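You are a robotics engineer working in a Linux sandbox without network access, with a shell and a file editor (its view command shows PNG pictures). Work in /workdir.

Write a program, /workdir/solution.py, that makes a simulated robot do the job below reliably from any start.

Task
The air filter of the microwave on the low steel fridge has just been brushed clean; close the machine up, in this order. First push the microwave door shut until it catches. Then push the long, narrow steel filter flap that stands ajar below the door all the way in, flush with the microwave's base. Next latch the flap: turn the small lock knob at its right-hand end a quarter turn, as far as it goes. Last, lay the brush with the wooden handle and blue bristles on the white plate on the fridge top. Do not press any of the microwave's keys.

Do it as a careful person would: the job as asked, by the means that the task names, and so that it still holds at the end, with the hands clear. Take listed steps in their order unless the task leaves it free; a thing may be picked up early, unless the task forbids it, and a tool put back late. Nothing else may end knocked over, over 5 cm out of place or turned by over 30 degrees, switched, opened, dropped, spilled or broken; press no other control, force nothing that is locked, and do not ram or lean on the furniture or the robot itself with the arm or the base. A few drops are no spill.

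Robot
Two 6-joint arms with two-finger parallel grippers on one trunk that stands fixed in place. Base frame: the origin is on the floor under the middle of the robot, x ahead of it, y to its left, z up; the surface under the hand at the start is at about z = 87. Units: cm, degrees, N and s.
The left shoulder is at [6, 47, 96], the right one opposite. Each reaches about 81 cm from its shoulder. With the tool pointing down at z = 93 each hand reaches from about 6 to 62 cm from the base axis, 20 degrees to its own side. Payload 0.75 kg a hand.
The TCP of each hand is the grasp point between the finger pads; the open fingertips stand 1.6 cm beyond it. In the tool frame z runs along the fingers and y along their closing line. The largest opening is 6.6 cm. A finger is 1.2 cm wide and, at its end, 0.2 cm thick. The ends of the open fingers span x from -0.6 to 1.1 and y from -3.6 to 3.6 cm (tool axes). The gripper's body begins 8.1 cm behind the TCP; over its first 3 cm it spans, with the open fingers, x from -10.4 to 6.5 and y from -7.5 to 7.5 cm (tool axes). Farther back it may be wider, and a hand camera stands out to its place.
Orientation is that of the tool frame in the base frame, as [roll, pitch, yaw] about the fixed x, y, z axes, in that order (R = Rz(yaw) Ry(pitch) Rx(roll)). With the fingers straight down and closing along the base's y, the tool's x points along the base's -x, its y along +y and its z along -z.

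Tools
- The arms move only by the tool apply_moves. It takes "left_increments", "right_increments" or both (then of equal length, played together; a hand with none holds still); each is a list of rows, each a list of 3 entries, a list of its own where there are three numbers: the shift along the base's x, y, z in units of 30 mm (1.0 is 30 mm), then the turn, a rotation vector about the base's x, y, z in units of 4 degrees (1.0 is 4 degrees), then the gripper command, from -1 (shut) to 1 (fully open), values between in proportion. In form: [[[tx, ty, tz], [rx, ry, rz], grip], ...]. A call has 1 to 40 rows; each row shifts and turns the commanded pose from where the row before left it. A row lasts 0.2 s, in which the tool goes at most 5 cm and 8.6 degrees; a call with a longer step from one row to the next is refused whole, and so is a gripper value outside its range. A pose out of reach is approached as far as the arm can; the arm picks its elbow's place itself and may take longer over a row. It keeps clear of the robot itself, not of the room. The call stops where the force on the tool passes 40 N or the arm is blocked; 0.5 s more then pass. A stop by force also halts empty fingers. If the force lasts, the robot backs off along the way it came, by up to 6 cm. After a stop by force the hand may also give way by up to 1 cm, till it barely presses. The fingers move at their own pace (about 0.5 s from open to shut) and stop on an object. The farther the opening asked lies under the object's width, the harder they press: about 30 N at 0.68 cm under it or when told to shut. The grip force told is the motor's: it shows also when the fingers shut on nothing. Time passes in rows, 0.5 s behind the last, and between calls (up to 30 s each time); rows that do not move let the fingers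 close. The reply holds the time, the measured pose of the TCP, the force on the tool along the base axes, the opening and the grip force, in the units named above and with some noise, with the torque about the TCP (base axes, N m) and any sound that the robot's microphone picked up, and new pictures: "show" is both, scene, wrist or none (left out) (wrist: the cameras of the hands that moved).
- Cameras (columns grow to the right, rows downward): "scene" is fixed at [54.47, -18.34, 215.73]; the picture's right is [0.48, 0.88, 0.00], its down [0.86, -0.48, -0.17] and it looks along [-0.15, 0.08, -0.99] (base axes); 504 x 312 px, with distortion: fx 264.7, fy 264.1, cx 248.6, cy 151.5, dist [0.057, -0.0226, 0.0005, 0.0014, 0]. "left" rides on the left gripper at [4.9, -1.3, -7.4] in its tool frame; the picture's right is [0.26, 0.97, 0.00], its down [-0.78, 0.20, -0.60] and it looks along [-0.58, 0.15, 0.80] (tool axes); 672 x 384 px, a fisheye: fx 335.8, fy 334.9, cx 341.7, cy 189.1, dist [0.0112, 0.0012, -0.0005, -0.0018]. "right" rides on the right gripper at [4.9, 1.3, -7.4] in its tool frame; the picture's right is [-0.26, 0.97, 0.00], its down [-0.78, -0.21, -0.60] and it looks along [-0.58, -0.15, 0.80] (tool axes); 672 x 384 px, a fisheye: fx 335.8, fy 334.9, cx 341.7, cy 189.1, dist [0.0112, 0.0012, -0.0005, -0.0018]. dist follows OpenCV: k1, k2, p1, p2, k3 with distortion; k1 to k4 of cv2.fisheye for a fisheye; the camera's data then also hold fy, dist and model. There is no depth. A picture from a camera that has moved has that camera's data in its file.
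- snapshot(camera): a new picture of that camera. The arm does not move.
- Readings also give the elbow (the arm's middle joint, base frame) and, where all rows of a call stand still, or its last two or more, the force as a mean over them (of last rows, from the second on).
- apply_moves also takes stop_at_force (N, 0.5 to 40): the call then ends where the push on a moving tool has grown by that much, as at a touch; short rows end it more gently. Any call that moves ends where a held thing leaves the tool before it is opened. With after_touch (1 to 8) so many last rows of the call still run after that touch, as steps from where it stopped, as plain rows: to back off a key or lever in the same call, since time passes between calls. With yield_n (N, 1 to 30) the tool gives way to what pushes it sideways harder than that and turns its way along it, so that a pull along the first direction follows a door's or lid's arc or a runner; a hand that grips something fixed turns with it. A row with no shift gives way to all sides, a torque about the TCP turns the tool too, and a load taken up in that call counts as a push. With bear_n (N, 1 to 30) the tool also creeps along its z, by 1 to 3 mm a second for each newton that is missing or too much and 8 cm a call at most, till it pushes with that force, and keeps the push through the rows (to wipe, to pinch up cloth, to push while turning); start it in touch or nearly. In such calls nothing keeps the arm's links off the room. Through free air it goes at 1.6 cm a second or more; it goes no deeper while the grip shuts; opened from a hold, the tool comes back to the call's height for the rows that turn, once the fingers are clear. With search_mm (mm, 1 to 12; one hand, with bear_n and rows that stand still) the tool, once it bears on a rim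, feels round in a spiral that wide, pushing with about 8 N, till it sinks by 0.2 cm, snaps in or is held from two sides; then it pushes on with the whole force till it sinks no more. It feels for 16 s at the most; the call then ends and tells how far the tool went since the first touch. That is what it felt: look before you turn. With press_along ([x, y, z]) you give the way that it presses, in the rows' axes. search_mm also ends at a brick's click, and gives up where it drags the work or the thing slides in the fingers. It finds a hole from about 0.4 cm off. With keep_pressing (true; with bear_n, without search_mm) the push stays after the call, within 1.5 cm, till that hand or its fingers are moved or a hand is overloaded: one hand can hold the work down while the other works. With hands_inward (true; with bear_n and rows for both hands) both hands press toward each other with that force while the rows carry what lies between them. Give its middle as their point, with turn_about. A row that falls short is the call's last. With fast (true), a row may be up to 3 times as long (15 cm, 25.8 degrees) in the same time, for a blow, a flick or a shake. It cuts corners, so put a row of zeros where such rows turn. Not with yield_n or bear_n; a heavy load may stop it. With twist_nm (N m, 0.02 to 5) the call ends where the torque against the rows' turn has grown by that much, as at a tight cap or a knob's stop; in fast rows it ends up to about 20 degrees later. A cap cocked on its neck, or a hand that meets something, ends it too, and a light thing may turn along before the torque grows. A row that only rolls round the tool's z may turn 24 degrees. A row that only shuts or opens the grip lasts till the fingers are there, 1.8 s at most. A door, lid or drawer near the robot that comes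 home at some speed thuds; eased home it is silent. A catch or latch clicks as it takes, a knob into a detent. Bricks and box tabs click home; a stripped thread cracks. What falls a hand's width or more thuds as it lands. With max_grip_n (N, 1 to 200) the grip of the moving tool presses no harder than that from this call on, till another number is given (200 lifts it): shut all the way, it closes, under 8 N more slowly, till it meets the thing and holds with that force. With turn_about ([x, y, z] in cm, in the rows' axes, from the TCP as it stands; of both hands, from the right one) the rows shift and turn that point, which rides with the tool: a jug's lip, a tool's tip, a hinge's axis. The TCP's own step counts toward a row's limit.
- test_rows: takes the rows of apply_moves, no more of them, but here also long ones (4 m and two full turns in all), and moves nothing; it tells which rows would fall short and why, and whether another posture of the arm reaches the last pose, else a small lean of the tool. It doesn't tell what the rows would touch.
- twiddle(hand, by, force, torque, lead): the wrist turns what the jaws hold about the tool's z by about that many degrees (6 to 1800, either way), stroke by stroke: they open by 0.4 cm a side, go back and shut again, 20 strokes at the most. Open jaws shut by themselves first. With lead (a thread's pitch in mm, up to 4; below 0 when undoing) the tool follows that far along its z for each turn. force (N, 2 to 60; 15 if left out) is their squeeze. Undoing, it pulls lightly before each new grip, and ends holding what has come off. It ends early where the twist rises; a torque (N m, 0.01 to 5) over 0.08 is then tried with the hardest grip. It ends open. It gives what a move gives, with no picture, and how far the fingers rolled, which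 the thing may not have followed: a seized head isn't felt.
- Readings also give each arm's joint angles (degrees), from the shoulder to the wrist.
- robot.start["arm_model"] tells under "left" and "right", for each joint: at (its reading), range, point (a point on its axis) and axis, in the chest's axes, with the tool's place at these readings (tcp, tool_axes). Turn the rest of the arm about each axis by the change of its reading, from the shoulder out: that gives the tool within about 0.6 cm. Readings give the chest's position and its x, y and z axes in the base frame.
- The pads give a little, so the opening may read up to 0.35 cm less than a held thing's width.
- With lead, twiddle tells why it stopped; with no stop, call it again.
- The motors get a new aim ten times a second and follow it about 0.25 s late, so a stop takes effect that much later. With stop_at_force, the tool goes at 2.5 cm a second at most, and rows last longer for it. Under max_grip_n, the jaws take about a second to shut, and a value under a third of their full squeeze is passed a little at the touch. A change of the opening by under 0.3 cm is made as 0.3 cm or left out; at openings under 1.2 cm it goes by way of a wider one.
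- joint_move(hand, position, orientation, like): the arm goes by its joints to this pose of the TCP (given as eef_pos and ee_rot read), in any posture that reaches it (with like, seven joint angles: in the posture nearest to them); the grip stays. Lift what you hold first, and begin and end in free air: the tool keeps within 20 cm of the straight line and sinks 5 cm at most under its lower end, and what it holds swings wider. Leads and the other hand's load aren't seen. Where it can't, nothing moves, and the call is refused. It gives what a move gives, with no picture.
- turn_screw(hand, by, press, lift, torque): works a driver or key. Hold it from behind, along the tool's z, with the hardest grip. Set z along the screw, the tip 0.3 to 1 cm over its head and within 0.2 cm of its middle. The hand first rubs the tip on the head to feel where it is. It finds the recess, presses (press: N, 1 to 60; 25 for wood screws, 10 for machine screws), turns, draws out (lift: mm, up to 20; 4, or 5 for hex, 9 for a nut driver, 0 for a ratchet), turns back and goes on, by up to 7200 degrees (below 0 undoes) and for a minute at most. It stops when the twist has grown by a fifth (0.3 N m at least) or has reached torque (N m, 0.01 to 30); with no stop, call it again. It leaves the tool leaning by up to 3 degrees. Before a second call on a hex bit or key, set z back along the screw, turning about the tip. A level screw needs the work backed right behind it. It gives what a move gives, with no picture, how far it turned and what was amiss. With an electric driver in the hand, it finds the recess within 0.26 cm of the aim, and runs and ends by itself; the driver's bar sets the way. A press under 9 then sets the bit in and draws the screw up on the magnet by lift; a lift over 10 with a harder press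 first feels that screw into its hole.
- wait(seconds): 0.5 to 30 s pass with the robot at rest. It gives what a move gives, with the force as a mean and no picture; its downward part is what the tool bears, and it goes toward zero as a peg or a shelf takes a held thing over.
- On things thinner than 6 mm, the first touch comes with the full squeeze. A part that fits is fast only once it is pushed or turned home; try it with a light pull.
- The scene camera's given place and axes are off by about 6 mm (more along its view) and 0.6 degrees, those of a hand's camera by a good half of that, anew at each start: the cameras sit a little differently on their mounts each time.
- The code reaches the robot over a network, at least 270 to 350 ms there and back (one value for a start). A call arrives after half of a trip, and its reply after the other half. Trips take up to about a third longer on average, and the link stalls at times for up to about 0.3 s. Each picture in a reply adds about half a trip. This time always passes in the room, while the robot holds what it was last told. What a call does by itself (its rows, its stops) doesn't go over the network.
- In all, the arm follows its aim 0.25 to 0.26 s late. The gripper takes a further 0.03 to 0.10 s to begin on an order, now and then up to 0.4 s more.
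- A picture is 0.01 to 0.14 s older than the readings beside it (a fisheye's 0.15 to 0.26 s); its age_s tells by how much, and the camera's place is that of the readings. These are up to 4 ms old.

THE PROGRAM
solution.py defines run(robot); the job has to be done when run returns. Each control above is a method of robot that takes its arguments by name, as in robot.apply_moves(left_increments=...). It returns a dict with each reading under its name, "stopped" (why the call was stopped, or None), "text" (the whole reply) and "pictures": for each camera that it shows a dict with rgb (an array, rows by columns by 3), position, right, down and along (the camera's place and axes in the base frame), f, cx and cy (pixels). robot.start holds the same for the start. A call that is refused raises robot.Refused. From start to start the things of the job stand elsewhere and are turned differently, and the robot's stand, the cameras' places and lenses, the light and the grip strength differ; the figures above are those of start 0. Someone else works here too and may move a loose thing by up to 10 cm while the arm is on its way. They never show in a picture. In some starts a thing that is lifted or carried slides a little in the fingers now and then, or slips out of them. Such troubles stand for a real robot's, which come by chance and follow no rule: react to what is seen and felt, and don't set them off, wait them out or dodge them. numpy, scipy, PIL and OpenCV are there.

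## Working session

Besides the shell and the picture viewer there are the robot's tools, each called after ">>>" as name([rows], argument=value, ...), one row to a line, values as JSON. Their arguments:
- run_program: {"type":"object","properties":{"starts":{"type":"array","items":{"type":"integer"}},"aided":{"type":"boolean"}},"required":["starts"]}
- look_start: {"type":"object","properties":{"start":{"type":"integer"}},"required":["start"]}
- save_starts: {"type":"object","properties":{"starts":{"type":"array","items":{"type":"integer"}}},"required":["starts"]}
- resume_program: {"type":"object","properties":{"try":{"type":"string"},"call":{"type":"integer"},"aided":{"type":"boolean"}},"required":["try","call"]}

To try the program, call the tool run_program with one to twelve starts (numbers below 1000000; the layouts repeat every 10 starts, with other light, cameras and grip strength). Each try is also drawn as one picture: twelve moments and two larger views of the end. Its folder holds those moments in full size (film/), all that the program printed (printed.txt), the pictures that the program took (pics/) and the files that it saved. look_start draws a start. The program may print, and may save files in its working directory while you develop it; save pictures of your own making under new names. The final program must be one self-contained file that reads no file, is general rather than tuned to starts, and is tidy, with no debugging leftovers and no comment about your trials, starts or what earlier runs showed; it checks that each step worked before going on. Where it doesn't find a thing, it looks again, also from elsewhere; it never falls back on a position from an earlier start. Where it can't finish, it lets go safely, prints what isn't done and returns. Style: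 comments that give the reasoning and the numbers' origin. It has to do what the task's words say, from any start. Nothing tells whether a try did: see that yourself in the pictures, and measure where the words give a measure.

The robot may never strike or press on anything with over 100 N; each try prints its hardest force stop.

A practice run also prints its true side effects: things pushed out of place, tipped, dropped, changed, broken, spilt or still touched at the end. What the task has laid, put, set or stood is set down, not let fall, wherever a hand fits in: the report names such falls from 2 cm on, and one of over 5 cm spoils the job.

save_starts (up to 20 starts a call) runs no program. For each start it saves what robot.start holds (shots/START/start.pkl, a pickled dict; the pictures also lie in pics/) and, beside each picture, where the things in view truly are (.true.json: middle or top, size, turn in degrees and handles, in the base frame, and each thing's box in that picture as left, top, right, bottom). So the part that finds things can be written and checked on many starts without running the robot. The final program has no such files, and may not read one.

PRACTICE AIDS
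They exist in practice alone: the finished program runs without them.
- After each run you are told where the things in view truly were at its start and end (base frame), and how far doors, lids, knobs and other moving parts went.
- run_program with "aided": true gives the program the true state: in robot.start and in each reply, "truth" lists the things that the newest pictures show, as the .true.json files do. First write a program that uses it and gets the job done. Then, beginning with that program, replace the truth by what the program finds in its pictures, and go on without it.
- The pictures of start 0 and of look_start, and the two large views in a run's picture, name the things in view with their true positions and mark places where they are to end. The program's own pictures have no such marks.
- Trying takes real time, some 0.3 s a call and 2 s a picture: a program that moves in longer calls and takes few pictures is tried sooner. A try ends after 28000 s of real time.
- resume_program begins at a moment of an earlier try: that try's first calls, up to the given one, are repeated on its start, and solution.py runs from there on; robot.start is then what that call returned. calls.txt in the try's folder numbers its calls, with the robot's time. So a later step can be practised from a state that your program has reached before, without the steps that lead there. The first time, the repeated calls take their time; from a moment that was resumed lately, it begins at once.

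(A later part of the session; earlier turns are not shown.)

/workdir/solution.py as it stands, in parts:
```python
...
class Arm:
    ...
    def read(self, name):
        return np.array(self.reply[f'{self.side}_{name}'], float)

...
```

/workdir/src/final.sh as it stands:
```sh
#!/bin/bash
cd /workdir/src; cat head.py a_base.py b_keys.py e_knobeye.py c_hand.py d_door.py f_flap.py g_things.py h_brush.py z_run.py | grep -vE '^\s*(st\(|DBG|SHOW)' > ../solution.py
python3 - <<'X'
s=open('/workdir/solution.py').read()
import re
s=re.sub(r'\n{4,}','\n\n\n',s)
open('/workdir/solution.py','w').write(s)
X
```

```bash
cd /workdir && src/final.sh && md5sum solution.py && wc -l solution.py && awk 'length>120{print FILENAME": "FNR}' solution.py; python3 -m pyflakes solution.py 2>&1 | head; sed -n 1,330p solution.py
```

```text
a5de7fd27dd6fc613c4fb7d241875a22  solution.py
1123 solution.py
python3.13: No module named pyflakes
"""Close up the microwave and lay the brush on the plate.

The right hand's camera finds the microwave by its keypad, and all later moves are given in the
machine's own frame. Then, in the task's order, the left hand pushes the door till it clicks, and the
right hand pushes the flap flush, rolls the lock knob to its stop and carries the brush to the plate.
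Each step is checked by ear or by sight before the next one begins.

Units are cm, degrees and N. A pose is a pair: a place, and a matrix whose columns are the axes.
"""
from itertools import product

import cv2
import numpy as np
from scipy.ndimage import map_coordinates
from scipy.optimize import least_squares
from scipy.spatial.transform import Rotation

OPEN = 6.6  # the grippers' largest opening


class GiveUp(Exception):
    """A step cannot be done; the text tells why."""


# ---------------------------------------------------------------- geometry

def rot(axis, degrees):
    return Rotation.from_euler(axis, degrees, degrees=True).as_matrix()


def from_rotvec(degrees):
    return Rotation.from_rotvec(degrees, degrees=True).as_matrix()


def to_rotvec(matrix):
    return Rotation.from_matrix(matrix).as_rotvec(degrees=True)


def aim(pitch, heading=0.0, roll=0.0):
    """Tool axes with the fingers `pitch` below level and the hand camera underneath."""
    return rot('z', heading) @ rot('y', 90 + pitch) @ rot('z', roll)


def heading_of(direction):
    return np.degrees(np.arctan2(direction[1], direction[0]))


def between(a, b, step, turn):
    """Poses on the straight way from pose a (left out) to pose b, `step` cm or `turn` degrees apart."""
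    shift, swing = b[0] - a[0], to_rotvec(b[1] @ a[1].T)
    n = int(np.ceil(max(np.linalg.norm(shift) / step, np.linalg.norm(swing) / turn, 1e-6)))
    return [(a[0] + shift * k / n, from_rotvec(swing * k / n) @ a[1]) for k in range(1, n + 1)]


class View:
    """A picture, its lens, and the camera's place and axes (columns: right, down, along)."""

    def __init__(self, picture, place=None, axes=None):
        self.picture = picture
        self.rgb = np.asarray(picture['rgb'])
        self.place = np.array(picture['position'], float) if place is None else place
        self.axes = np.array([picture[k] for k in ('right', 'down', 'along')], float).T if axes is None else axes
        self.focal = np.array([picture['f'], picture.get('fy', picture['f'])])
        self.centre = np.array([picture['cx'], picture['cy']])
        self.dist = np.array(picture.get('dist', [0.0] * 5), float)
        self.fisheye = picture.get('model') == 'fisheye'

    def stretch(self, angle):
        """The distortion of cv2.fisheye at an angle off the axis."""
        return 1 + sum(k * angle ** (2 * n + 2) for n, k in enumerate(self.dist))

    def project(self, points):
        x, y, z = np.moveaxis((np.asarray(points, float) - self.place) @ self.axes, -1, 0)
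        if self.fisheye:
            r = np.hypot(x, y) + 1e-9
            angle = np.arctan2(r, z)
            flat = [c / r * angle * self.stretch(angle) for c in (x, y)]
        else:
            k1, k2, p1, p2, k3 = self.dist
            x, y = x / z, y / z
            r2 = x * x + y * y
            k = 1 + k1 * r2 + k2 * r2 ** 2 + k3 * r2 ** 3
            flat = [x * k + 2 * p1 * x * y + p2 * (r2 + 2 * x * x), y * k + p1 * (r2 + 2 * y * y) + 2 * p2 * x * y]
        return np.stack(flat, -1) * self.focal + self.centre

    def rays(self, pixels):
        flat = (np.atleast_2d(np.asarray(pixels, float)) - self.centre) / self.focal
        if self.fisheye:
            angle = r = np.linalg.norm(flat, axis=1) + 1e-9
            for _ in range(6):
                angle = r / self.stretch(angle)
            rays = np.c_[flat * (np.sin(angle) / r)[:, None], np.cos(angle)]
        else:
            rays = np.c_[cv2.undistortPoints(flat[:, None], np.eye(3), self.dist)[:, 0], np.ones(len(flat))]
        return rays / np.linalg.norm(rays, axis=1)[:, None] @ self.axes.T

    def sample(self, points, image=None):
        """What the picture shows at a two-dimensional array of points; black outside its frame."""
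        pixels = self.project(points).astype(np.float32)
        image = self.rgb if image is None else image
        return cv2.remap(image.astype(np.float32), pixels[..., 0], pixels[..., 1], cv2.INTER_LINEAR)


# ---------------------------------------------------------------- arms

class Arm:
    """One arm, moved in the base frame.

    Friction gives each joint play: it stands still until its command is PLAY ahead of it. Taking
    that up at every reversal brings the tool to a millimetre or two of its goal, not a centimetre.
    """

    JOINTS = [0, 1, 3, 4, 5, 6]  # entry 2 of the readings is no joint
    # Degrees, from the shoulder out; a little under what the joints show, so that corrections converge.
    PLAY = np.array([0.15, 0.9, 0.42, 0.15, 0.25, 0.15])

    def __init__(self, robot, side):
        self.robot, self.side = robot, side
        model = robot.start['arm_model'][side]
        chest, chest_axes = np.array(robot.start['chest position']), np.array(robot.start['chest axes']).T
        self.zero, self.range, points, axes = (np.array(model[k], float)[self.JOINTS]
                                               for k in ('at', 'range', 'point', 'axis'))
        self.points = chest + points @ chest_axes.T
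        self.axes = axes / np.linalg.norm(axes, axis=1)[:, None] @ chest_axes.T
        self.tool = (chest + chest_axes @ model['tcp'],
                     from_rotvec(to_rotvec(chest_axes @ np.array(model['tool_axes']).T)))
        self.opening = OPEN
        self.offsets = np.zeros(6)  # how far each joint truly stands beyond its reading
        self.lead = np.zeros(6)  # how far each joint's command is ahead of its reading
        self.heard = ''
        self.take(robot.start)

    def take(self, reply):
        """Keep a reply. The angles that fit its pose are finer than its joint readings (0.1 degrees)."""
        self.reply = reply
        self.heard += str(reply.get('heard', ''))
        pose = self.read('eef_pos'), rot('xyz', self.read('ee_rot'))
        self.read_joints = self.solve(pose, self.read('joint angles')[self.JOINTS])[0]

    def read(self, name):
        return np.array(self.reply[f'{self.side}_{name}'], float)

    @property
    def joints(self):
        return self.read_joints + self.offsets

    @property
    def pose(self):
        return self.chain(self.joints)[0]

    def chain(self, joints):
        """The tool's pose, and each joint's point and axis, at these angles."""
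        turn, shift, points, axes = np.eye(3), np.zeros(3), [], []
        for point, axis, step in zip(self.points, self.axes, from_rotvec(self.axes * (joints - self.zero)[:, None])):
            points.append(turn @ point + shift)
            axes.append(turn @ axis)
            turn = turn @ step
            shift = points[-1] - turn @ point
        return (turn @ self.tool[0] + shift, turn @ self.tool[1]), np.array(points), np.array(axes)

    def solve(self, pose, near):
        """Joint angles for a pose by damped Newton steps, and whether they reach it."""
        joints = near
        for _ in range(30):
            (place, turn), points, axes = self.chain(joints)
            # A degree counts as 0.3 cm, which is what it makes over the gripper's length.
            miss = np.r_[pose[0] - place, 0.3 * to_rotvec(pose[1] @ turn.T)]
            if np.linalg.norm(miss) < 0.002:
                break
            slope = np.c_[np.radians(np.cross(axes, place - points)), 0.3 * axes].T
            step = np.linalg.solve(slope.T @ slope + 1e-4 * np.eye(6), slope.T @ miss)
            joints = joints + step / max(1, np.abs(step).max() / 15)
        return joints, np.linalg.norm(miss) < 0.05

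    def slack(self, joints):
        """By how many degrees a posture lies within those in which the arm works well."""
        in_range = np.minimum(joints - self.offsets - self.range[:, 0], self.range[:, 1] - joints + self.offsets) - 2
        # The side wall is close to the right shoulder, so that elbow swings out 7 cm at most.
        at_wall = self.side == 'right' and self.chain(joints)[1][2, 1] < self.points[1, 1] - 7
        # With the elbow nearly straight, friction reads as 40 N and stops the arm; with the wrist
        # nearly straight, small moves make its joints spin.
        return min(in_range.min(), joints[2] - 45, joints[4] - 10) - 90 * at_wall

    def route(self, goals, step=3.0, spare=0.0):
        """Joint angles along straight lines through the poses, or None where the arm should not go.
        It keeps `spare` degrees of slack, or about as much as it has now if that is less."""
        last, route, least = self.pose, [self.joints], min(spare, self.slack(self.joints) - 1)
        for goal in goals:
            for pose in between(last, goal, step, 7.0):
                joints, reached = self.solve(pose, route[-1])
                if not reached or self.slack(joints) < least:
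                    return None
                route.append(joints)
            last = goal
        return route

    def move(self, *goals, opening=None, step=3.0, rest=0, touching=False, **options):
        """Go through the poses, `step` cm a row, then stand for `rest` rows; tell if nothing stopped it.
        `touching`: the tool may be held back by a thing, so what it lags is a push that is kept."""
        route = self.route(goals, step)
        if route is None:
            raise GiveUp(f'the {self.side} arm cannot get to {np.round(goals[-1][0])}')
        joints, lead = route[0], self.lead
        command = lambda: self.chain(joints - self.offsets + lead)[0]
        path = [command()]
        for ahead in route[1:]:
            moving = np.abs(ahead - joints) > 0.04
            lead = np.where(moving, np.sign(ahead - joints) * self.PLAY, lead if touching else self.free(lead))
            joints = np.where(moving, ahead, joints)
            path += between(path[-1], command(), 4.5, 8.0)  # a row may go 5 cm and 8.6 degrees
        self.opening = self.opening if opening is None else opening
        grip = 2 * self.opening / OPEN - 1
        rows = [[((b[0] - a[0]) / 3).tolist(), (to_rotvec(b[1] @ a[1].T) / 4).tolist(), grip]
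                for a, b in zip(path, path[1:] + path[-1:] * rest)]
        for k in range(0, len(rows), 40):
            self.take(self.robot.apply_moves(**{f'{self.side}_increments': rows[k:k + 40]}, **options))
            if self.reply['stopped']:
                self.lead = np.zeros(6)  # a stop makes the measured pose the commanded one
                return False
        # In free air a joint that was moved rests at the edge of its play; against a thing it falls behind.
        self.lead = lead + joints - self.joints
        if not touching:
            moved = (np.abs(self.joints - route[0]) > 0.15) & (np.abs(joints - route[0]) > 0.04)
            self.lead = np.where(moved, lead, self.free(self.lead))
        return True

    def free(self, lead):
        """As much of a lead as a joint can have without moving."""
        return np.clip(lead, -self.PLAY, self.PLAY)


# ---------------------------------------------------------------- the microwave's keypad

# The machine's frame has its origin on the axis of the shut flap's knob, in the plane of the keys;
# x points into the machine, y to the left, z up. Its dimensions (cm) were measured on the machine.
DIGIT_KEYS = [(y, 10.35 + 3.52 * row, 2.03, 3.28) for row in range(5) for y in (1.196, 3.464)]  # y, z, width, height
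WHITE_KEYS = [(2.34, 7.505, 4.28, 1.8), (5.75, 7.51, 2.03, 1.8), (5.75, 16.24, 2.03, 2.25)] \
    + [(5.743, 18.963 + 2.06 * row, 2.03, 1.8) for row in range(4)]
GREEN_KEY, RED_KEY = np.array([0, 5.74, 10.15]), np.array([0, 5.74, 13.42])
PAD_LEFT, PAD_TOP, PAD_SIZE = 9.5, 29.0, (12, 25)  # a margin of over 2 cm round the keys
PIXELS = 16  # to the cm, in flattened pictures: a little finer than the camera resolves at 25 cm


def pad_grid():
    """The points in the plane of the keys that make up a flattened picture of the keypad."""
    v, u = np.mgrid[:PAD_SIZE[1] * PIXELS, :PAD_SIZE[0] * PIXELS]
    return np.stack([0.0 * u, PAD_LEFT - u / PIXELS, PAD_TOP - v / PIXELS], -1)


def pad_drawing():
    """The keypad in the red channel: white keys on blue, each digit white in a blue disc."""
    _, y, z = np.moveaxis(pad_grid(), -1, 0)
    inside = lambda depth: np.clip(depth * PIXELS + 0.5, 0, 1)
    drawing = sum(inside(w / 2 - abs(y - ky)) * inside(h / 2 - abs(z - kz)) for ky, kz, w, h in DIGIT_KEYS + WHITE_KEYS)
    for ky, kz, _, _ in DIGIT_KEYS:
        drawing -= 0.85 * inside(0.84 - np.hypot(y - ky, z - kz - 0.45))
        drawing += 0.6 * inside(0.3 - np.hypot(y - ky, (z - kz - 0.45) / 1.5))
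    return cv2.GaussianBlur(drawing.astype(np.float32), (0, 0), 1.0)


def peak(score):
    """The highest score and its place (column, row) to a fraction of a pixel; score 0 if on the border."""
    j, i = np.unravel_index(score.argmax(), score.shape)
    if not (0 < i < score.shape[1] - 1 and 0 < j < score.shape[0] - 1):
        return 0.0, np.zeros(2)
    vertex = lambda a, b, c: (a - c) / (2 * (a - 2 * b + c) - 1e-9)
    return score[j, i], np.array([i + vertex(*score[j, i - 1:i + 2]), j + vertex(*score[j - 1:j + 2, i])])


def match_keys(view, reach):
    """Pairs of a key's place and its pixel, sought within `reach` cm of where the view expects it."""
    flat, drawing, m = view.sample(pad_grid()), pad_drawing(), int(reach * PIXELS)
    hidden = flat.max(2) < 0.4 * np.percentile(flat.max(2), 90)  # behind a finger or out of the frame
    pairs = []
    for y, z, w, h in DIGIT_KEYS + WHITE_KEYS:
        u0, u1 = (round((PAD_LEFT - y + s * (w / 2 + 0.2)) * PIXELS) for s in (-1, 1))
        v0, v1 = (round((PAD_TOP - z + s * (h / 2 + 0.2)) * PIXELS) for s in (-1, 1))
        score, place = peak(cv2.matchTemplate(flat[v0 - m:v1 + m + 1, u0 - m:u1 + m + 1, 0].copy(),
                                              drawing[v0:v1 + 1, u0:u1 + 1], cv2.TM_CCOEFF_NORMED))
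        du, dv = np.round(place - m).astype(int)
        # A key that is partly hidden would match beside its place.
        if score > 0.6 and hidden[v0 + dv:v1 + dv, u0 + du:u1 + du].mean() < 0.04:
            pairs.append(([0, y, z], view.project(np.r_[0, [y, z] - (place - m) / PIXELS])))
    return pairs


def balanced_hsv(rgb):
    """Hue in degrees, saturation and value, with the colour cast taken out: most of the kitchen is grey."""
    rgb = cv2.GaussianBlur(rgb.astype(np.float32), (0, 0), 0.7) + 1
    lit = rgb[(rgb.min(2) > 60) & (rgb.max(2) < 245)]
    cast = np.median(lit / lit.mean(1, keepdims=True), 0) if len(lit) else 1
    return np.moveaxis(cv2.cvtColor((rgb / cast).astype(np.float32), cv2.COLOR_RGB2HSV), -1, 0)


def blobs(mask, least):
    """The pixels (column, row) of each connected patch of at least `least` pixels."""
    n, labels, stats, _ = cv2.connectedComponentsWithStats(mask.astype(np.uint8))
    return [np.argwhere(labels == k)[:, ::-1] for k in range(1, n) if stats[k, cv2.CC_STAT_AREA] >= least]


def colour_key_pairs(rgb):
    """Pixels of each green patch and red patch that lie side by side, as START and STOP do."""
    hue, saturation, value = balanced_hsv(rgb)
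    vivid = (saturation > 0.3) & (value > 60)
    patches = []
    for mask in (vivid & (abs(hue - 110) < 35), vivid & ((hue < 12) | (hue > 335))):
        hulls = [cv2.moments(cv2.convexHull(b.astype(np.int32))) for b in blobs(mask, 30)]
        patches.append([(np.array([m['m10'], m['m01']]) / m['m00'], m['m00']) for m in hulls if m['m00'] > 20])
    # The two keys are about as large, and 1.5 times the root of their area apart; allow for a slanting view.
    return [(g, r) for g, g_area in patches[0] for r, r_area in patches[1]
            if 0.4 < g_area / r_area < 2.5 and 0.7 < np.linalg.norm(g - r) / np.sqrt(g_area) < 2.5]


# ---------------------------------------------------------------- seeing the knob

# Measured on the machine, like the keys.
FLAP_HINGE = np.array([2.6, 51.2, 0])  # on its upright axis, in the plane of the flap's face
KNOB = np.array([1.59, 0, 0])  # the middle of the knob's face while the flap is shut
KNOB_RADIUS, SLOT_LENGTH, SLOT_WIDTH = 0.8, 1.39, 0.2


def with_flap(point, angle):
    """Where a point of the shut flap is when the flap stands open by `angle`."""
    return FLAP_HINGE + rot('z', -angle) @ (np.asarray(point, float) - FLAP_HINGE)


def slot_drawing(across, up, turned):
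    """1 in the dark slot on the knob's face, 0 beside it. `turned`: clockwise from level, as seen."""
    c, s = np.cos(np.radians(turned)), np.sin(np.radians(turned))
    inside = lambda depth: 0.5 + 0.5 * np.tanh(depth / 0.035)
```

```bash
cd /workdir && sed -n 330,690p solution.py
```

```text
    inside = lambda depth: 0.5 + 0.5 * np.tanh(depth / 0.035)
    return inside(SLOT_LENGTH / 2 - abs(c * across - s * up)) * inside(SLOT_WIDTH / 2 - abs(s * across + c * up))


def find_slot(view, flap=0.0, reach=0.8):
    """The pixel of the knob's middle, how far the knob is turned (-45 to 135 degrees), and how well the
    slot matched; None if no slot is seen within `reach` cm of where the view expects it."""
    scale, rim = 30, 24  # pixels to the cm, and to the knob's radius
    half = int(reach * scale) + rim
    down, across = np.mgrid[-half:half + 1, -half:half + 1] / scale
    on_face = lambda across, up: with_flap(KNOB, flap) + np.stack([0 * up, -across, up], -1) @ rot('z', -flap).T
    grey = view.sample(on_face(across, -down)).mean(2)
    v, u = np.mgrid[-rim:rim + 1, -rim:rim + 1] / scale
    face = (np.hypot(u, v) < KNOB_RADIUS - 0.04).astype(np.float32)
    found = []
    for turned in range(-45, 135, 6):
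        drawing = -slot_drawing(u, -v, turned).astype(np.float32)
        score = cv2.matchTemplate(grey, drawing, cv2.TM_CCOEFF_NORMED, mask=face)
        found.append((*peak(np.where(np.abs(score) <= 1, score, 0)), turned))
    score, place, turned = max(found, key=lambda f: f[0])
    if score < 0.5:
        return None
    # Refine on the slot and its near surroundings, allowing for a sheen that varies across the face.
    a0, d0 = (place - half + rim) / scale
    off = (across - a0) * np.sin(np.radians(turned)) - (down - d0) * np.cos(np.radians(turned))
    near = (np.hypot(across - a0, down - d0) < KNOB_RADIUS - 0.02) & (np.abs(off) < 0.35)
    across, down, grey = across[near], down[near], grey[near]

    def misses(x):
        terms = np.c_[slot_drawing(across - x[0], x[1] - down, x[2]), across ** 0, across, down]
        return terms @ np.linalg.lstsq(terms, grey, rcond=None)[0] - grey

    x = least_squares(misses, [a0, d0, turned], x_scale=[1, 1, 60], loss='soft_l1', f_scale=10).x
    return view.project(on_face(x[0], -x[1])), x[2], score


# ---------------------------------------------------------------- the seeing hand

def finger_outline():
    """Points on the silhouette of the open fingers' last 1.5 cm, in the tool frame (measured)."""
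    lines = []
    for side in (-1, 1):
        low, high = np.array([0.86, 3.3 * side, 1.6]), np.array([-0.19, 3.3 * side, 1.6])
        lines += [np.linspace(low, high, 8)[1:-1],
                  np.linspace(high, high + [-0.5, 0.14 * side, -1.5], 7)[1:],
                  np.linspace(low, low + [0.18, 1.06 * side, -1.5], 7)[1:]]
    return np.vstack(lines)


class Hand:
    """The right arm with its camera, moved in the machine's frame.

    The readings are off by up to 2 cm and some degrees, nearly all of it because each joint's zero is
    off. So `state` holds those offsets beside the machine's place and the camera's mount, all fitted
    together to every sighting of the keypad, the knob and the fingers. That tells the tool's pose
    to about 2 mm, also in other postures.
    """

    ORIGIN, YAW, OFFSETS, SHIFT, TILT = slice(0, 3), 3, slice(4, 10), slice(10, 13), slice(13, 16)
    # How far from zero each may be, in cm and degrees; the camera's figures are those of the robot's notes.
    SPREAD = np.array([1e3, 1e3, 1e3, 5, 2, 2, 2, 4, 3, 4, 0.4, 0.4, 0.4, 0.4, 0.4, 0.4])

    def __init__(self, robot):
        self.arm = arm = Arm(robot, 'right')
        camera, (place, turn), joints = View(robot.start['pictures']['right']), arm.pose, arm.joints
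        self.mount = turn.T @ (camera.place - place), turn.T @ camera.axes
        self.brightest = camera.rgb.max(2)
        self.picture = self.state = None
        self.knows_mount = False
        # A sighting is a function of the state that gives misses in units of their noise.
        # The first: where the arm starts, its reading is right to some millimetres.
        self.sightings = [lambda state: (arm.chain(joints + state[self.OFFSETS])[0][0] - place) / 0.4]

    def to_machine(self, pose, state=None):
        state = self.state if state is None else state
        back = rot('z', -state[self.YAW])
        return back @ (pose[0] - state[self.ORIGIN]), back @ pose[1]

    def to_base(self, pose):
        turn = rot('z', self.state[self.YAW])
        return self.state[self.ORIGIN] + turn @ pose[0], turn @ pose[1]

    @property
    def pose(self):
        return self.to_machine(self.arm.pose)

    def route(self, *goals, spare=0.0):
        return self.arm.route([self.to_base(goal) for goal in goals], spare=spare)

    def move(self, *goals, **options):
        return self.arm.move(*[self.to_base(goal) for goal in goals], **options)

    def go(self, *goals, within=0.5, **options):
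        """Move through free air and correct what is left at the end. The joints creep for a second."""
        for _ in range(4):
            if not self.move(*goals, rest=3, **options):
                raise GiveUp('the right arm met something on its way')
            goals = goals[-1:]
            if np.linalg.norm(self.pose[0] - goals[0][0]) < within:
                break

    def camera(self, state, tool=(np.zeros(3), np.eye(3)), picture=None):
        """A picture of the hand camera (the newest, if none is given) with the tool at a pose."""
        return View(picture or self.picture, tool[0] + tool[1] @ (self.mount[0] + state[self.SHIFT]),
                    tool[1] @ from_rotvec(state[self.TILT]) @ self.mount[1])

    def view(self, state=None, picture=None):
        """The same in the machine's frame, from where the picture was taken."""
        state, picture = self.state if state is None else state, picture or self.picture
        tool = self.arm.chain(picture['read joints'] + state[self.OFFSETS])[0]
        return self.camera(state, self.to_machine(tool, state), picture)

    def scene_view(self):
        picture = self.arm.robot.snapshot(camera='scene')['pictures']['scene']
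        camera = View(picture)
        return View(picture, *self.to_machine((camera.place, camera.axes)))

    def look(self):
        """Take a picture at rest. The black fingers stay in place in it while all else changes, so the
        brightest value of each pixel over many pictures shows their outline."""
        self.arm.move(rest=1, touching=True, show='wrist')
        self.picture = {**self.arm.reply['pictures']['right'], 'read joints': self.arm.read_joints}
        if self.arm.read('grip_width') > OPEN - 0.1:
            self.brightest = np.maximum(self.brightest, np.asarray(self.picture['rgb']).max(2))

    def fit(self, sighting, guess):
        """The state that agrees best with a new sighting and all earlier ones."""
        misses = lambda state: np.concatenate([state / self.SPREAD] + [s(state) for s in self.sightings + [sighting]])
        return least_squares(misses, guess, loss='soft_l1', f_scale=2, ftol=1e-4).x

    def adopt(self, sighting, state, limit):
        """Keep a sighting and its state, unless a quarter of its misses are over the limit."""
        if np.percentile(np.abs(sighting(state)), 75) > limit:
            return False
        self.sightings.append(sighting)
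        self.state, self.arm.offsets = state, state[self.OFFSETS]
        return True

    def seen(self, pairs):
        """The sighting of (point, pixel) pairs in the newest picture. Together they count as good to a
        pixel, as what is left of the arm's errors shifts them all alike."""
        (points, pixels), picture = (np.array(column, float) for column in zip(*pairs)), self.picture
        return lambda state: (self.view(state, picture).project(points) - pixels).ravel() / np.sqrt(len(pairs))

    def sight_fingers(self):
        """Find the camera's place on its mount from the fingertips' outline, unless that is done."""
        if self.knows_mount:
            return
        bright = cv2.GaussianBlur(self.brightest, (0, 0), 1.0)
        dark = (bright < 0.6 * np.median(bright)).astype(np.uint8)
        distance = cv2.distanceTransform(1 - dark, cv2.DIST_L2, 5) - cv2.distanceTransform(dark, cv2.DIST_L2, 5)
        outline = finger_outline()
        sighting = lambda state: map_coordinates(distance, self.camera(state).project(outline).T[::-1],
                                                 order=1, mode='nearest') / 3
        # Begin at the best of all shifts up to 0.8 cm, twice the mount's spread.
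        guesses = np.tile(self.state, (9 ** 3, 1))
        guesses[:, self.SHIFT] = np.mgrid[-4:5, -4:5, -4:5].reshape(3, -1).T * 0.2
        guess = min(guesses, key=lambda state: np.minimum(np.abs(sighting(state)), 2).sum())
        self.knows_mount = self.adopt(sighting, self.fit(sighting, guess), 0.5)

    def fit_keys(self, state, least):
        """Match the keys ever more narrowly from a guess on, and keep the result if enough of them agree."""
        for reach in (0.9, 0.9, 0.4):
            pairs = match_keys(self.view(state), reach)
            if len(pairs) < 3:
                return False
            state = self.fit(self.seen(pairs), state)
        return len(pairs) >= least and self.adopt(self.seen(pairs), state, 1.5 / np.sqrt(len(pairs)))

    def find_keypad(self):
        """Look, and find the machine afresh. The rows of keys are alike, so START and STOP lead the way."""
        self.look()
        del self.sightings[1:]
        camera = View(self.picture)
        for green, red in colour_key_pairs(camera.rgb):
            rays = camera.rays([green, red])
            # The two keys lie one above the other, which gives their distance.
            climb = rays[:, 2] / np.hypot(rays[:, 0], rays[:, 1])
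            level_distance = (RED_KEY - GREEN_KEY)[2] / (climb[1] - climb[0] + 1e-9)
            if 5 < level_distance < 80:
                state = np.zeros(len(self.SPREAD))
                state[self.ORIGIN] = camera.place + rays[0] / np.hypot(*rays[0, :2]) * level_distance - GREEN_KEY
                if self.fit_keys(self.fit(self.seen([(GREEN_KEY, green), (RED_KEY, red)]), state), 10):
                    return True
        return False

    def sight_keypad(self, least=6):
        """Look, and renew the state from the keys in view."""
        self.look()
        view = self.view()
        for green, red in colour_key_pairs(view.rgb):
            if np.linalg.norm(green - view.project(GREEN_KEY)) < 80:
                if self.fit_keys(self.fit(self.seen([(GREEN_KEY, green), (RED_KEY, red)]), self.state), least):
                    return True
        return self.fit_keys(self.state, least)

    def sight_knob(self, renew=False):
        """Look, and tell how far the shut flap's knob is turned; if asked, renew the state from it."""
        self.look()
        slot = find_slot(self.view())
        if slot and renew:
            sighting = self.seen([(KNOB, slot[0])])
            self.adopt(sighting, self.fit(sighting, self.state), 3)
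        return slot and slot[1]


# ---------------------------------------------------------------- finding the machine

def holding(point, place, turn):
    """The tool pose that puts a point of the tool at a place."""
    return np.asarray(place, float) - turn @ point, turn


def find_machine(hand):
    """Find the keypad from near where the hand starts, then measure it from close by."""
    # These looks stay 20 cm over the fridge top, and fan out from 50 degrees left to 20 degrees right.
    for place, pitch, heading in (([28, -20, 113], 55, 30), ([28, -17, 111], 48, 12), ([27, -14, 108], 42, 0),
                                  ([28, -17, 115], 52, -20), ([29, -22, 116], 62, 50)):
        pose = np.array(place, float), aim(pitch, heading)
        if hand.arm.route([pose]) and hand.arm.move(pose, rest=3) and hand.find_keypad():
            hand.go((np.array([-11., -1, 15]), aim(38, 12)))  # right of the door's sweep, with the keys in view
            if hand.sight_keypad():
                return
    raise GiveUp("the microwave's keypad is not in sight")


# ---------------------------------------------------------------- the door

DOOR_HINGE = np.array([1.15, 52.1, 0])  # on its upright axis, 1.35 cm behind the door's face (measured)


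def on_door(angle):
    """A place on the door's face, 30 cm from the hinge (the handle is at 40) and at half its height."""
    return DOOR_HINGE + rot('z', -angle) @ [-1.35, -30, 17]


def shut_door(hand):
    """Push the door along its arc with the left fingertips, ever slower, until its catch clicks."""
    left = Arm(hand.arm.robot, 'left')
    # At this pitch the box on top of the gripper stays 4 cm behind the fingertips.
    push = lambda angle: hand.to_base(holding([0.3, 0, 1.6], on_door(angle), aim(32, -7)))
    standby = push(30)[0] + [-3, 3, 9], aim(65)  # outside a door that stands ajar
    for _ in range(3):
        place, turn = left.pose
        drawn_back = np.r_[min(place[0] - 4, standby[0][0]), place[1:]], turn
        if not left.move(drawn_back, standby, push(30), opening=0.3):
            continue
        left.move(*[push(angle) for angle in (25, 18, 12, 8)], step=1.5, touching=True)
        # The two arms' readings may differ by 3 cm, that is 6 degrees of the door. Each step is 0.8 cm.
        # The door takes under 15 N, so 30 N is its stop.
        for angle in np.arange(6.5, -8, -1.5):
            home = 'click' in left.heard or left.read('force')[0] < -30
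            if home or not left.move(push(angle), step=1.0, touching=True):
                break
        left.move(push(22), (standby[0] + [0, 8, 0], aim(75)))
        if 'click' in left.heard:
            return
    raise GiveUp('its catch did not click')


# ---------------------------------------------------------------- the flap and its knob

# The upper corners of the open fingers' ends, in the tool frame.
LEFT_TIP, RIGHT_TIP = np.array([-0.19, 3.3, 1.6]), np.array([-0.19, -3.3, 1.6])


def on_flap(angle, height, depth=0.0):
    """The left fingertip on the flap, 2.3 cm left of the knob and `depth` behind its face. The hand lies
    flat, to pass under the control panel, and is rolled to lift its camera off the fridge top."""
    return holding(LEFT_TIP, with_flap([FLAP_HINGE[0] + depth, 2.3, height], angle), aim(24, 0, -35))


def by_knob(x, y, z):
    """The right fingertip at a place near the knob. Turned by 20 degrees, the finger passes the corner of
    the control panel; at this pitch the camera just clears the fridge top."""
    return holding(RIGHT_TIP, [x, y, z], aim(31, 20))


def flap_angle(hand):
    """How far the flap stands open, from a picture of both the keypad and the knob; None if it is not seen."""
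    for place in ((-4, -3, 3), (-5, -6, 3.5), (-6, -1, 3)):
        if hand.route(by_knob(*place)):
            hand.go(by_knob(*place))
            hand.sight_keypad(3)
            slots = [find_slot(hand.view(), angle, 0.5) for angle in (0, 2, 4)]
            if any(slots):
                pixel, angles = max(filter(None, slots), key=lambda slot: slot[2])[0], np.arange(-2, 6, 0.05)
                places = hand.view().project([with_flap(KNOB, angle) for angle in angles])
                return angles[np.linalg.norm(places - pixel, axis=1).argmin()]
    return None


def shut_flap(hand):
    """Push the flap along its arc till it bears on the base, and see that it is flush."""
    for _ in range(3):
        # Come down from above, well outside the flap, and stay high over what lies on the fridge.
        hand.go((on_flap(20, 8)[0], aim(35, 0, -28)), on_flap(20, 2.5))
        hand.sight_keypad()
        hand.sight_fingers()
        hand.go(on_flap(19, 1.2), within=0.25)
        hand.move(on_flap(13, 1.2), on_flap(8, 1.2), step=1.2, rest=3)
        hand.sight_keypad(3)
        hand.move(on_flap(3, 0), step=1.2, rest=3)
        hand.move(on_flap(1.5, -0.2), step=0.5, rest=2)
        for depth in np.arange(0, 1.3, 0.3):
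            free = hand.move(on_flap(0, -0.2, depth), step=0.25, rest=3, touching=True)
            # 0.4 cm of lag is a push of about 7 N, several times what the flap's hinge takes.
            if not free or on_flap(0, -0.2, depth)[0][0] - hand.pose[0][0] > 0.4:
                break
        hand.move(on_flap(0, 0.8, -3), on_flap(0, 2.5, -6))
        angle = flap_angle(hand)
        if angle is not None and angle < 0.6:  # the measure is good to about 0.3 degrees
            return
    raise GiveUp('the flap does not go in flush')


def latch_flap(hand):
    """Roll the knob round with one fingertip till its slot stands upright and it goes no farther.

    The panel above and the fridge top below leave no room for two fingers to turn with it. A finger that
    presses on its right side and strokes downward turns it clockwise, by about 25 degrees a stroke.
    """
    hand.sight_fingers()
    beside = by_knob(2.1, -1.65, 0.7)
    for pose in (by_knob(0.3, -2.1, 1.0), beside):
        hand.go(pose, within=0.25)
        turned = hand.sight_knob(renew=True)
    press = 0.5
    for _ in range(14):
        # Arrive going the stroke's way, so that the joints' play is taken up before the touch.
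        hand.go(by_knob(2.15, -1.15, 0.15), within=0.15)
        # Pressed sideways, the arm gives about its waist, which would shift the tip onto the flap's face.
        x, y = 2.15 - 0.5 * press, press - KNOB_RADIUS
        hand.move(by_knob(x, y, -0.05), by_knob(x, y + 0.2, -0.6), step=0.25, rest=3, touching=True)
        hand.go(by_knob(2.1, -1.4, -0.5), beside, within=0.3, step=0.5)
        before, turned = turned, hand.sight_knob()
        if turned is None or before is None:
            continue
        if turned > 88 and turned - before < 1:  # the slot's angle is good to half a degree
            break
        if turned - before < 10 and turned < 88:
            press = min(press + 0.15, 0.85)
    hand.move(by_knob(0, -2.4, 1.2), step=1.0)
    angle = flap_angle(hand)
    if turned is None or turned < 87:
        raise GiveUp('the knob does not turn all the way')
    if angle is None or angle > 0.6:
        raise GiveUp('the flap is not seen flush after latching')
    hand.go(by_knob(-6, -4, 8), within=2)


# ---------------------------------------------------------------- seeing the brush and the plate

# A pose of the brush is the middle of its underside, and axes with x toward the bristles. Sizes are measured.
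TABLE = -1.68  # the fridge top, in the machine's frame
BRUSH_END, BRUSH_NECK, BRUSH_AXIS = 10.3, 4.6, 0.55  # from its middle: tip and root of the head; its axis' height
# Its cross-sections from the handle's end on: place, width and thickness.
BRUSH_SECTIONS = [(-BRUSH_END, 0.7, 0.8), (-9.7, 1.7, 0.8), (1, 1.75, 0.8), (BRUSH_NECK, 2.4, 0.8),
                  (BRUSH_NECK, 3.6, 1.1), (BRUSH_END, 3.6, 0.8)]
PLATE_RADIUS, RIM_HEIGHT = 9.9, 2.0
```

```bash
cd /workdir && sed -n '1085,1125p' solution.py; grep -nE 'DBG|SHOW|st\(|truth|NOTES' solution.py | grep -vE 'list\(|rest\(|dist\(|at_rest' ; python3 - <<'X'
import ast,re
s=open('/workdir/solution.py').read()
t=ast.parse(s)
names=set()
for n in ast.walk(t):
    if isinstance(n,(ast.FunctionDef,ast.ClassDef)): names.add(n.name)
    if isinstance(n,ast.Name) and isinstance(n.ctx,ast.Store) and n.id.isupper(): names.add(n.id)
for n in sorted(names):
    if len(re.findall(r'\b'+n+r'\b',s))<2: print('unused',n)
X
```

```text
            before, level = level, hand.pose[0][2]
            if not free or (level - pose[0][2] - height > 0.3 and before - level < 0.1):
                break
        hand.move(raised(hand.pose, 0.05), rest=1, touching=True)

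    def let_go(self):
        """Set the brush down where it is, if it is held, and draw the fingers away."""
        hand = self.hand
        if hand.arm.opening == 0 and hand.arm.read('grip_width') > ON_EDGE:
            brush = compose(hand.pose, inverse(self.hold))
            self.touch_down(compose(at_rest(brush[0], heading_of(brush[1][:, 0]), self.plate), self.hold), 0.9)
        hand.move(opening=ASTRIDE, rest=3, touching=True)
        hand.go(backed(hand.pose, 8), within=2, step=2.0)
        hand.move(opening=OPEN, rest=1)


# ---------------------------------------------------------------- the whole job

def withdraw(hand):
    """Open the fingers and draw them back. The brush is never more than 5 cm over what would catch it."""
    try:
        hand.arm.move(opening=OPEN, rest=3, touching=True)
        hand.arm.move(backed(hand.arm.pose, 6), step=1.5)
    except (GiveUp, hand.arm.robot.Refused) as trouble:
        print(f'The right hand stays where it is: {trouble}.')


def run(robot):
    hand = Hand(robot)
    steps = [('find the microwave', find_machine), ('shut the door', shut_door), ('push the flap in', shut_flap),
             ('latch the flap', latch_flap), ('lay the brush on the plate', lambda hand: BrushJob(hand).run())]
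    for done, (name, step) in enumerate(steps):
        try:
            step(hand)
        except (GiveUp, robot.Refused) as trouble:
            print(f'Could not {name}: {trouble}. Not done: {", ".join(name for name, _ in steps[done:])}.')
            withdraw(hand)
            return
    print('The door is shut, the flap is in and latched, and the brush lies on the plate.')
```

```bash
cd /workdir && cat t_roll.py | head -40; time python3 t_roll.py g_things 0.55 014,016 2>&1 | tail -25
```

```text
import pickle,glob,sys,time,numpy as np
from lg import src
np.set_printoptions(precision=2,suppress=True,linewidth=170)
def build(g,top=None):
    G={}; exec(src('a_base','b_keys','e_knobeye','c_hand','d_door','f_flap',g,'h_brush'),G)
    if top is not None: G['BRUSH_TOP']=top
    return G
class R: pass
def things(r):
    t=r.get('truth',[]); return t['things'] if isinstance(t,dict) else t
def T(r,n):
    for t in things(r):
        if t['name']==n: return t
def cases(G,runs,tags):
    for d in runs:
        lg=pickle.load(open(d+'/log.pkl','rb')); r=R(); r.start=lg[0][3]; h=G['Hand'](r)
        O=np.array(T(r.start,'air filter flap')['pivot'])-[2.6,51.3,-1.68]; plate=np.r_[T(r.start,'side plate')['centre'][:2],87]-O
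        for i,e in enumerate(lg):
            dv=e[3].get('dev')
            if dv and dv['tag'] in tags and 'right' in e[3].get('pictures',{}) and T(e[3],'pastry brush'):
                h.state=dv['state']; h.arm.offsets=h.state[h.OFFSETS]; h.arm.take(e[3]); h.picture={**e[3]['pictures']['right'],'read joints':h.arm.read_joints}
                t=T(e[3],'pastry brush'); yield d[-11:],i,dv['tag'],h,h.view(),plate,np.array(t['centre'])-O,t
if __name__=='__main__':
    g,top=sys.argv[1],float(sys.argv[2]); G=build(g,top); rot=G['rot']; E={}
    runs=[d for p in sys.argv[3].split(',') for d in sorted(glob.glob(f'runs/{p}*'))]
    for d,i,tag,h,v,plate,c,t in cases(G,runs,('survey','near')):
        G['DBG'].clear(); t0=time.time(); b,rl=G['find_brush'](v,plate); q=G['DBG'][-1][1]
        if b is None: print(d,i,tag,'NONE',q); continue
        err=(b[0]+[0,0,.55]-c)@rot('z',t['yaw']); dy=(G['heading_of'](b[1][:,0])-t['yaw']+180)%360-180
        if t['tilt']>25 or rl or len(sys.argv)>4: print(d,i,tag,rl,'tilt',t['tilt'],err,round(dy),q,round(time.time()-t0,1))
        if t['tilt']<=25: E.setdefault(tag+str(len(q)),[]).append(np.r_[err,dy,np.max(q),max(q[:2])-max(q[2:])])
    for k,e in E.items(): e=np.array(e); print(g,top,k,len(e),'mean',e.mean(0),'sd',e.std(0),'min q',e[:,4].min(),'least margin',np.sort(e[:,5])[:4])
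g_things 0.55 survey5 14 mean [-0.17 -0.03 -0.05  0.05  0.97  0.04] sd [0.16 0.19 0.   0.58 0.   0.01] min q 0.97 least margin [0.01 0.01 0.02 0.03]
g_things 0.55 near5 42 mean [-0.12 -0.06 -0.05 -0.29  0.96  0.12] sd [0.14 0.32 0.   0.4  0.01 0.04] min q 0.94 least margin [0.06 0.07 0.07 0.09]
g_things 0.55 survey3 10 mean [-0.09 -0.03  0.03  0.06  0.96  0.09] sd [0.16 0.15 0.06 0.4  0.01 0.03] min q 0.95 least margin [0.05 0.07 0.07 0.08]
real	3m17.774s
user	6m6.130s
sys	0m1.224s
```

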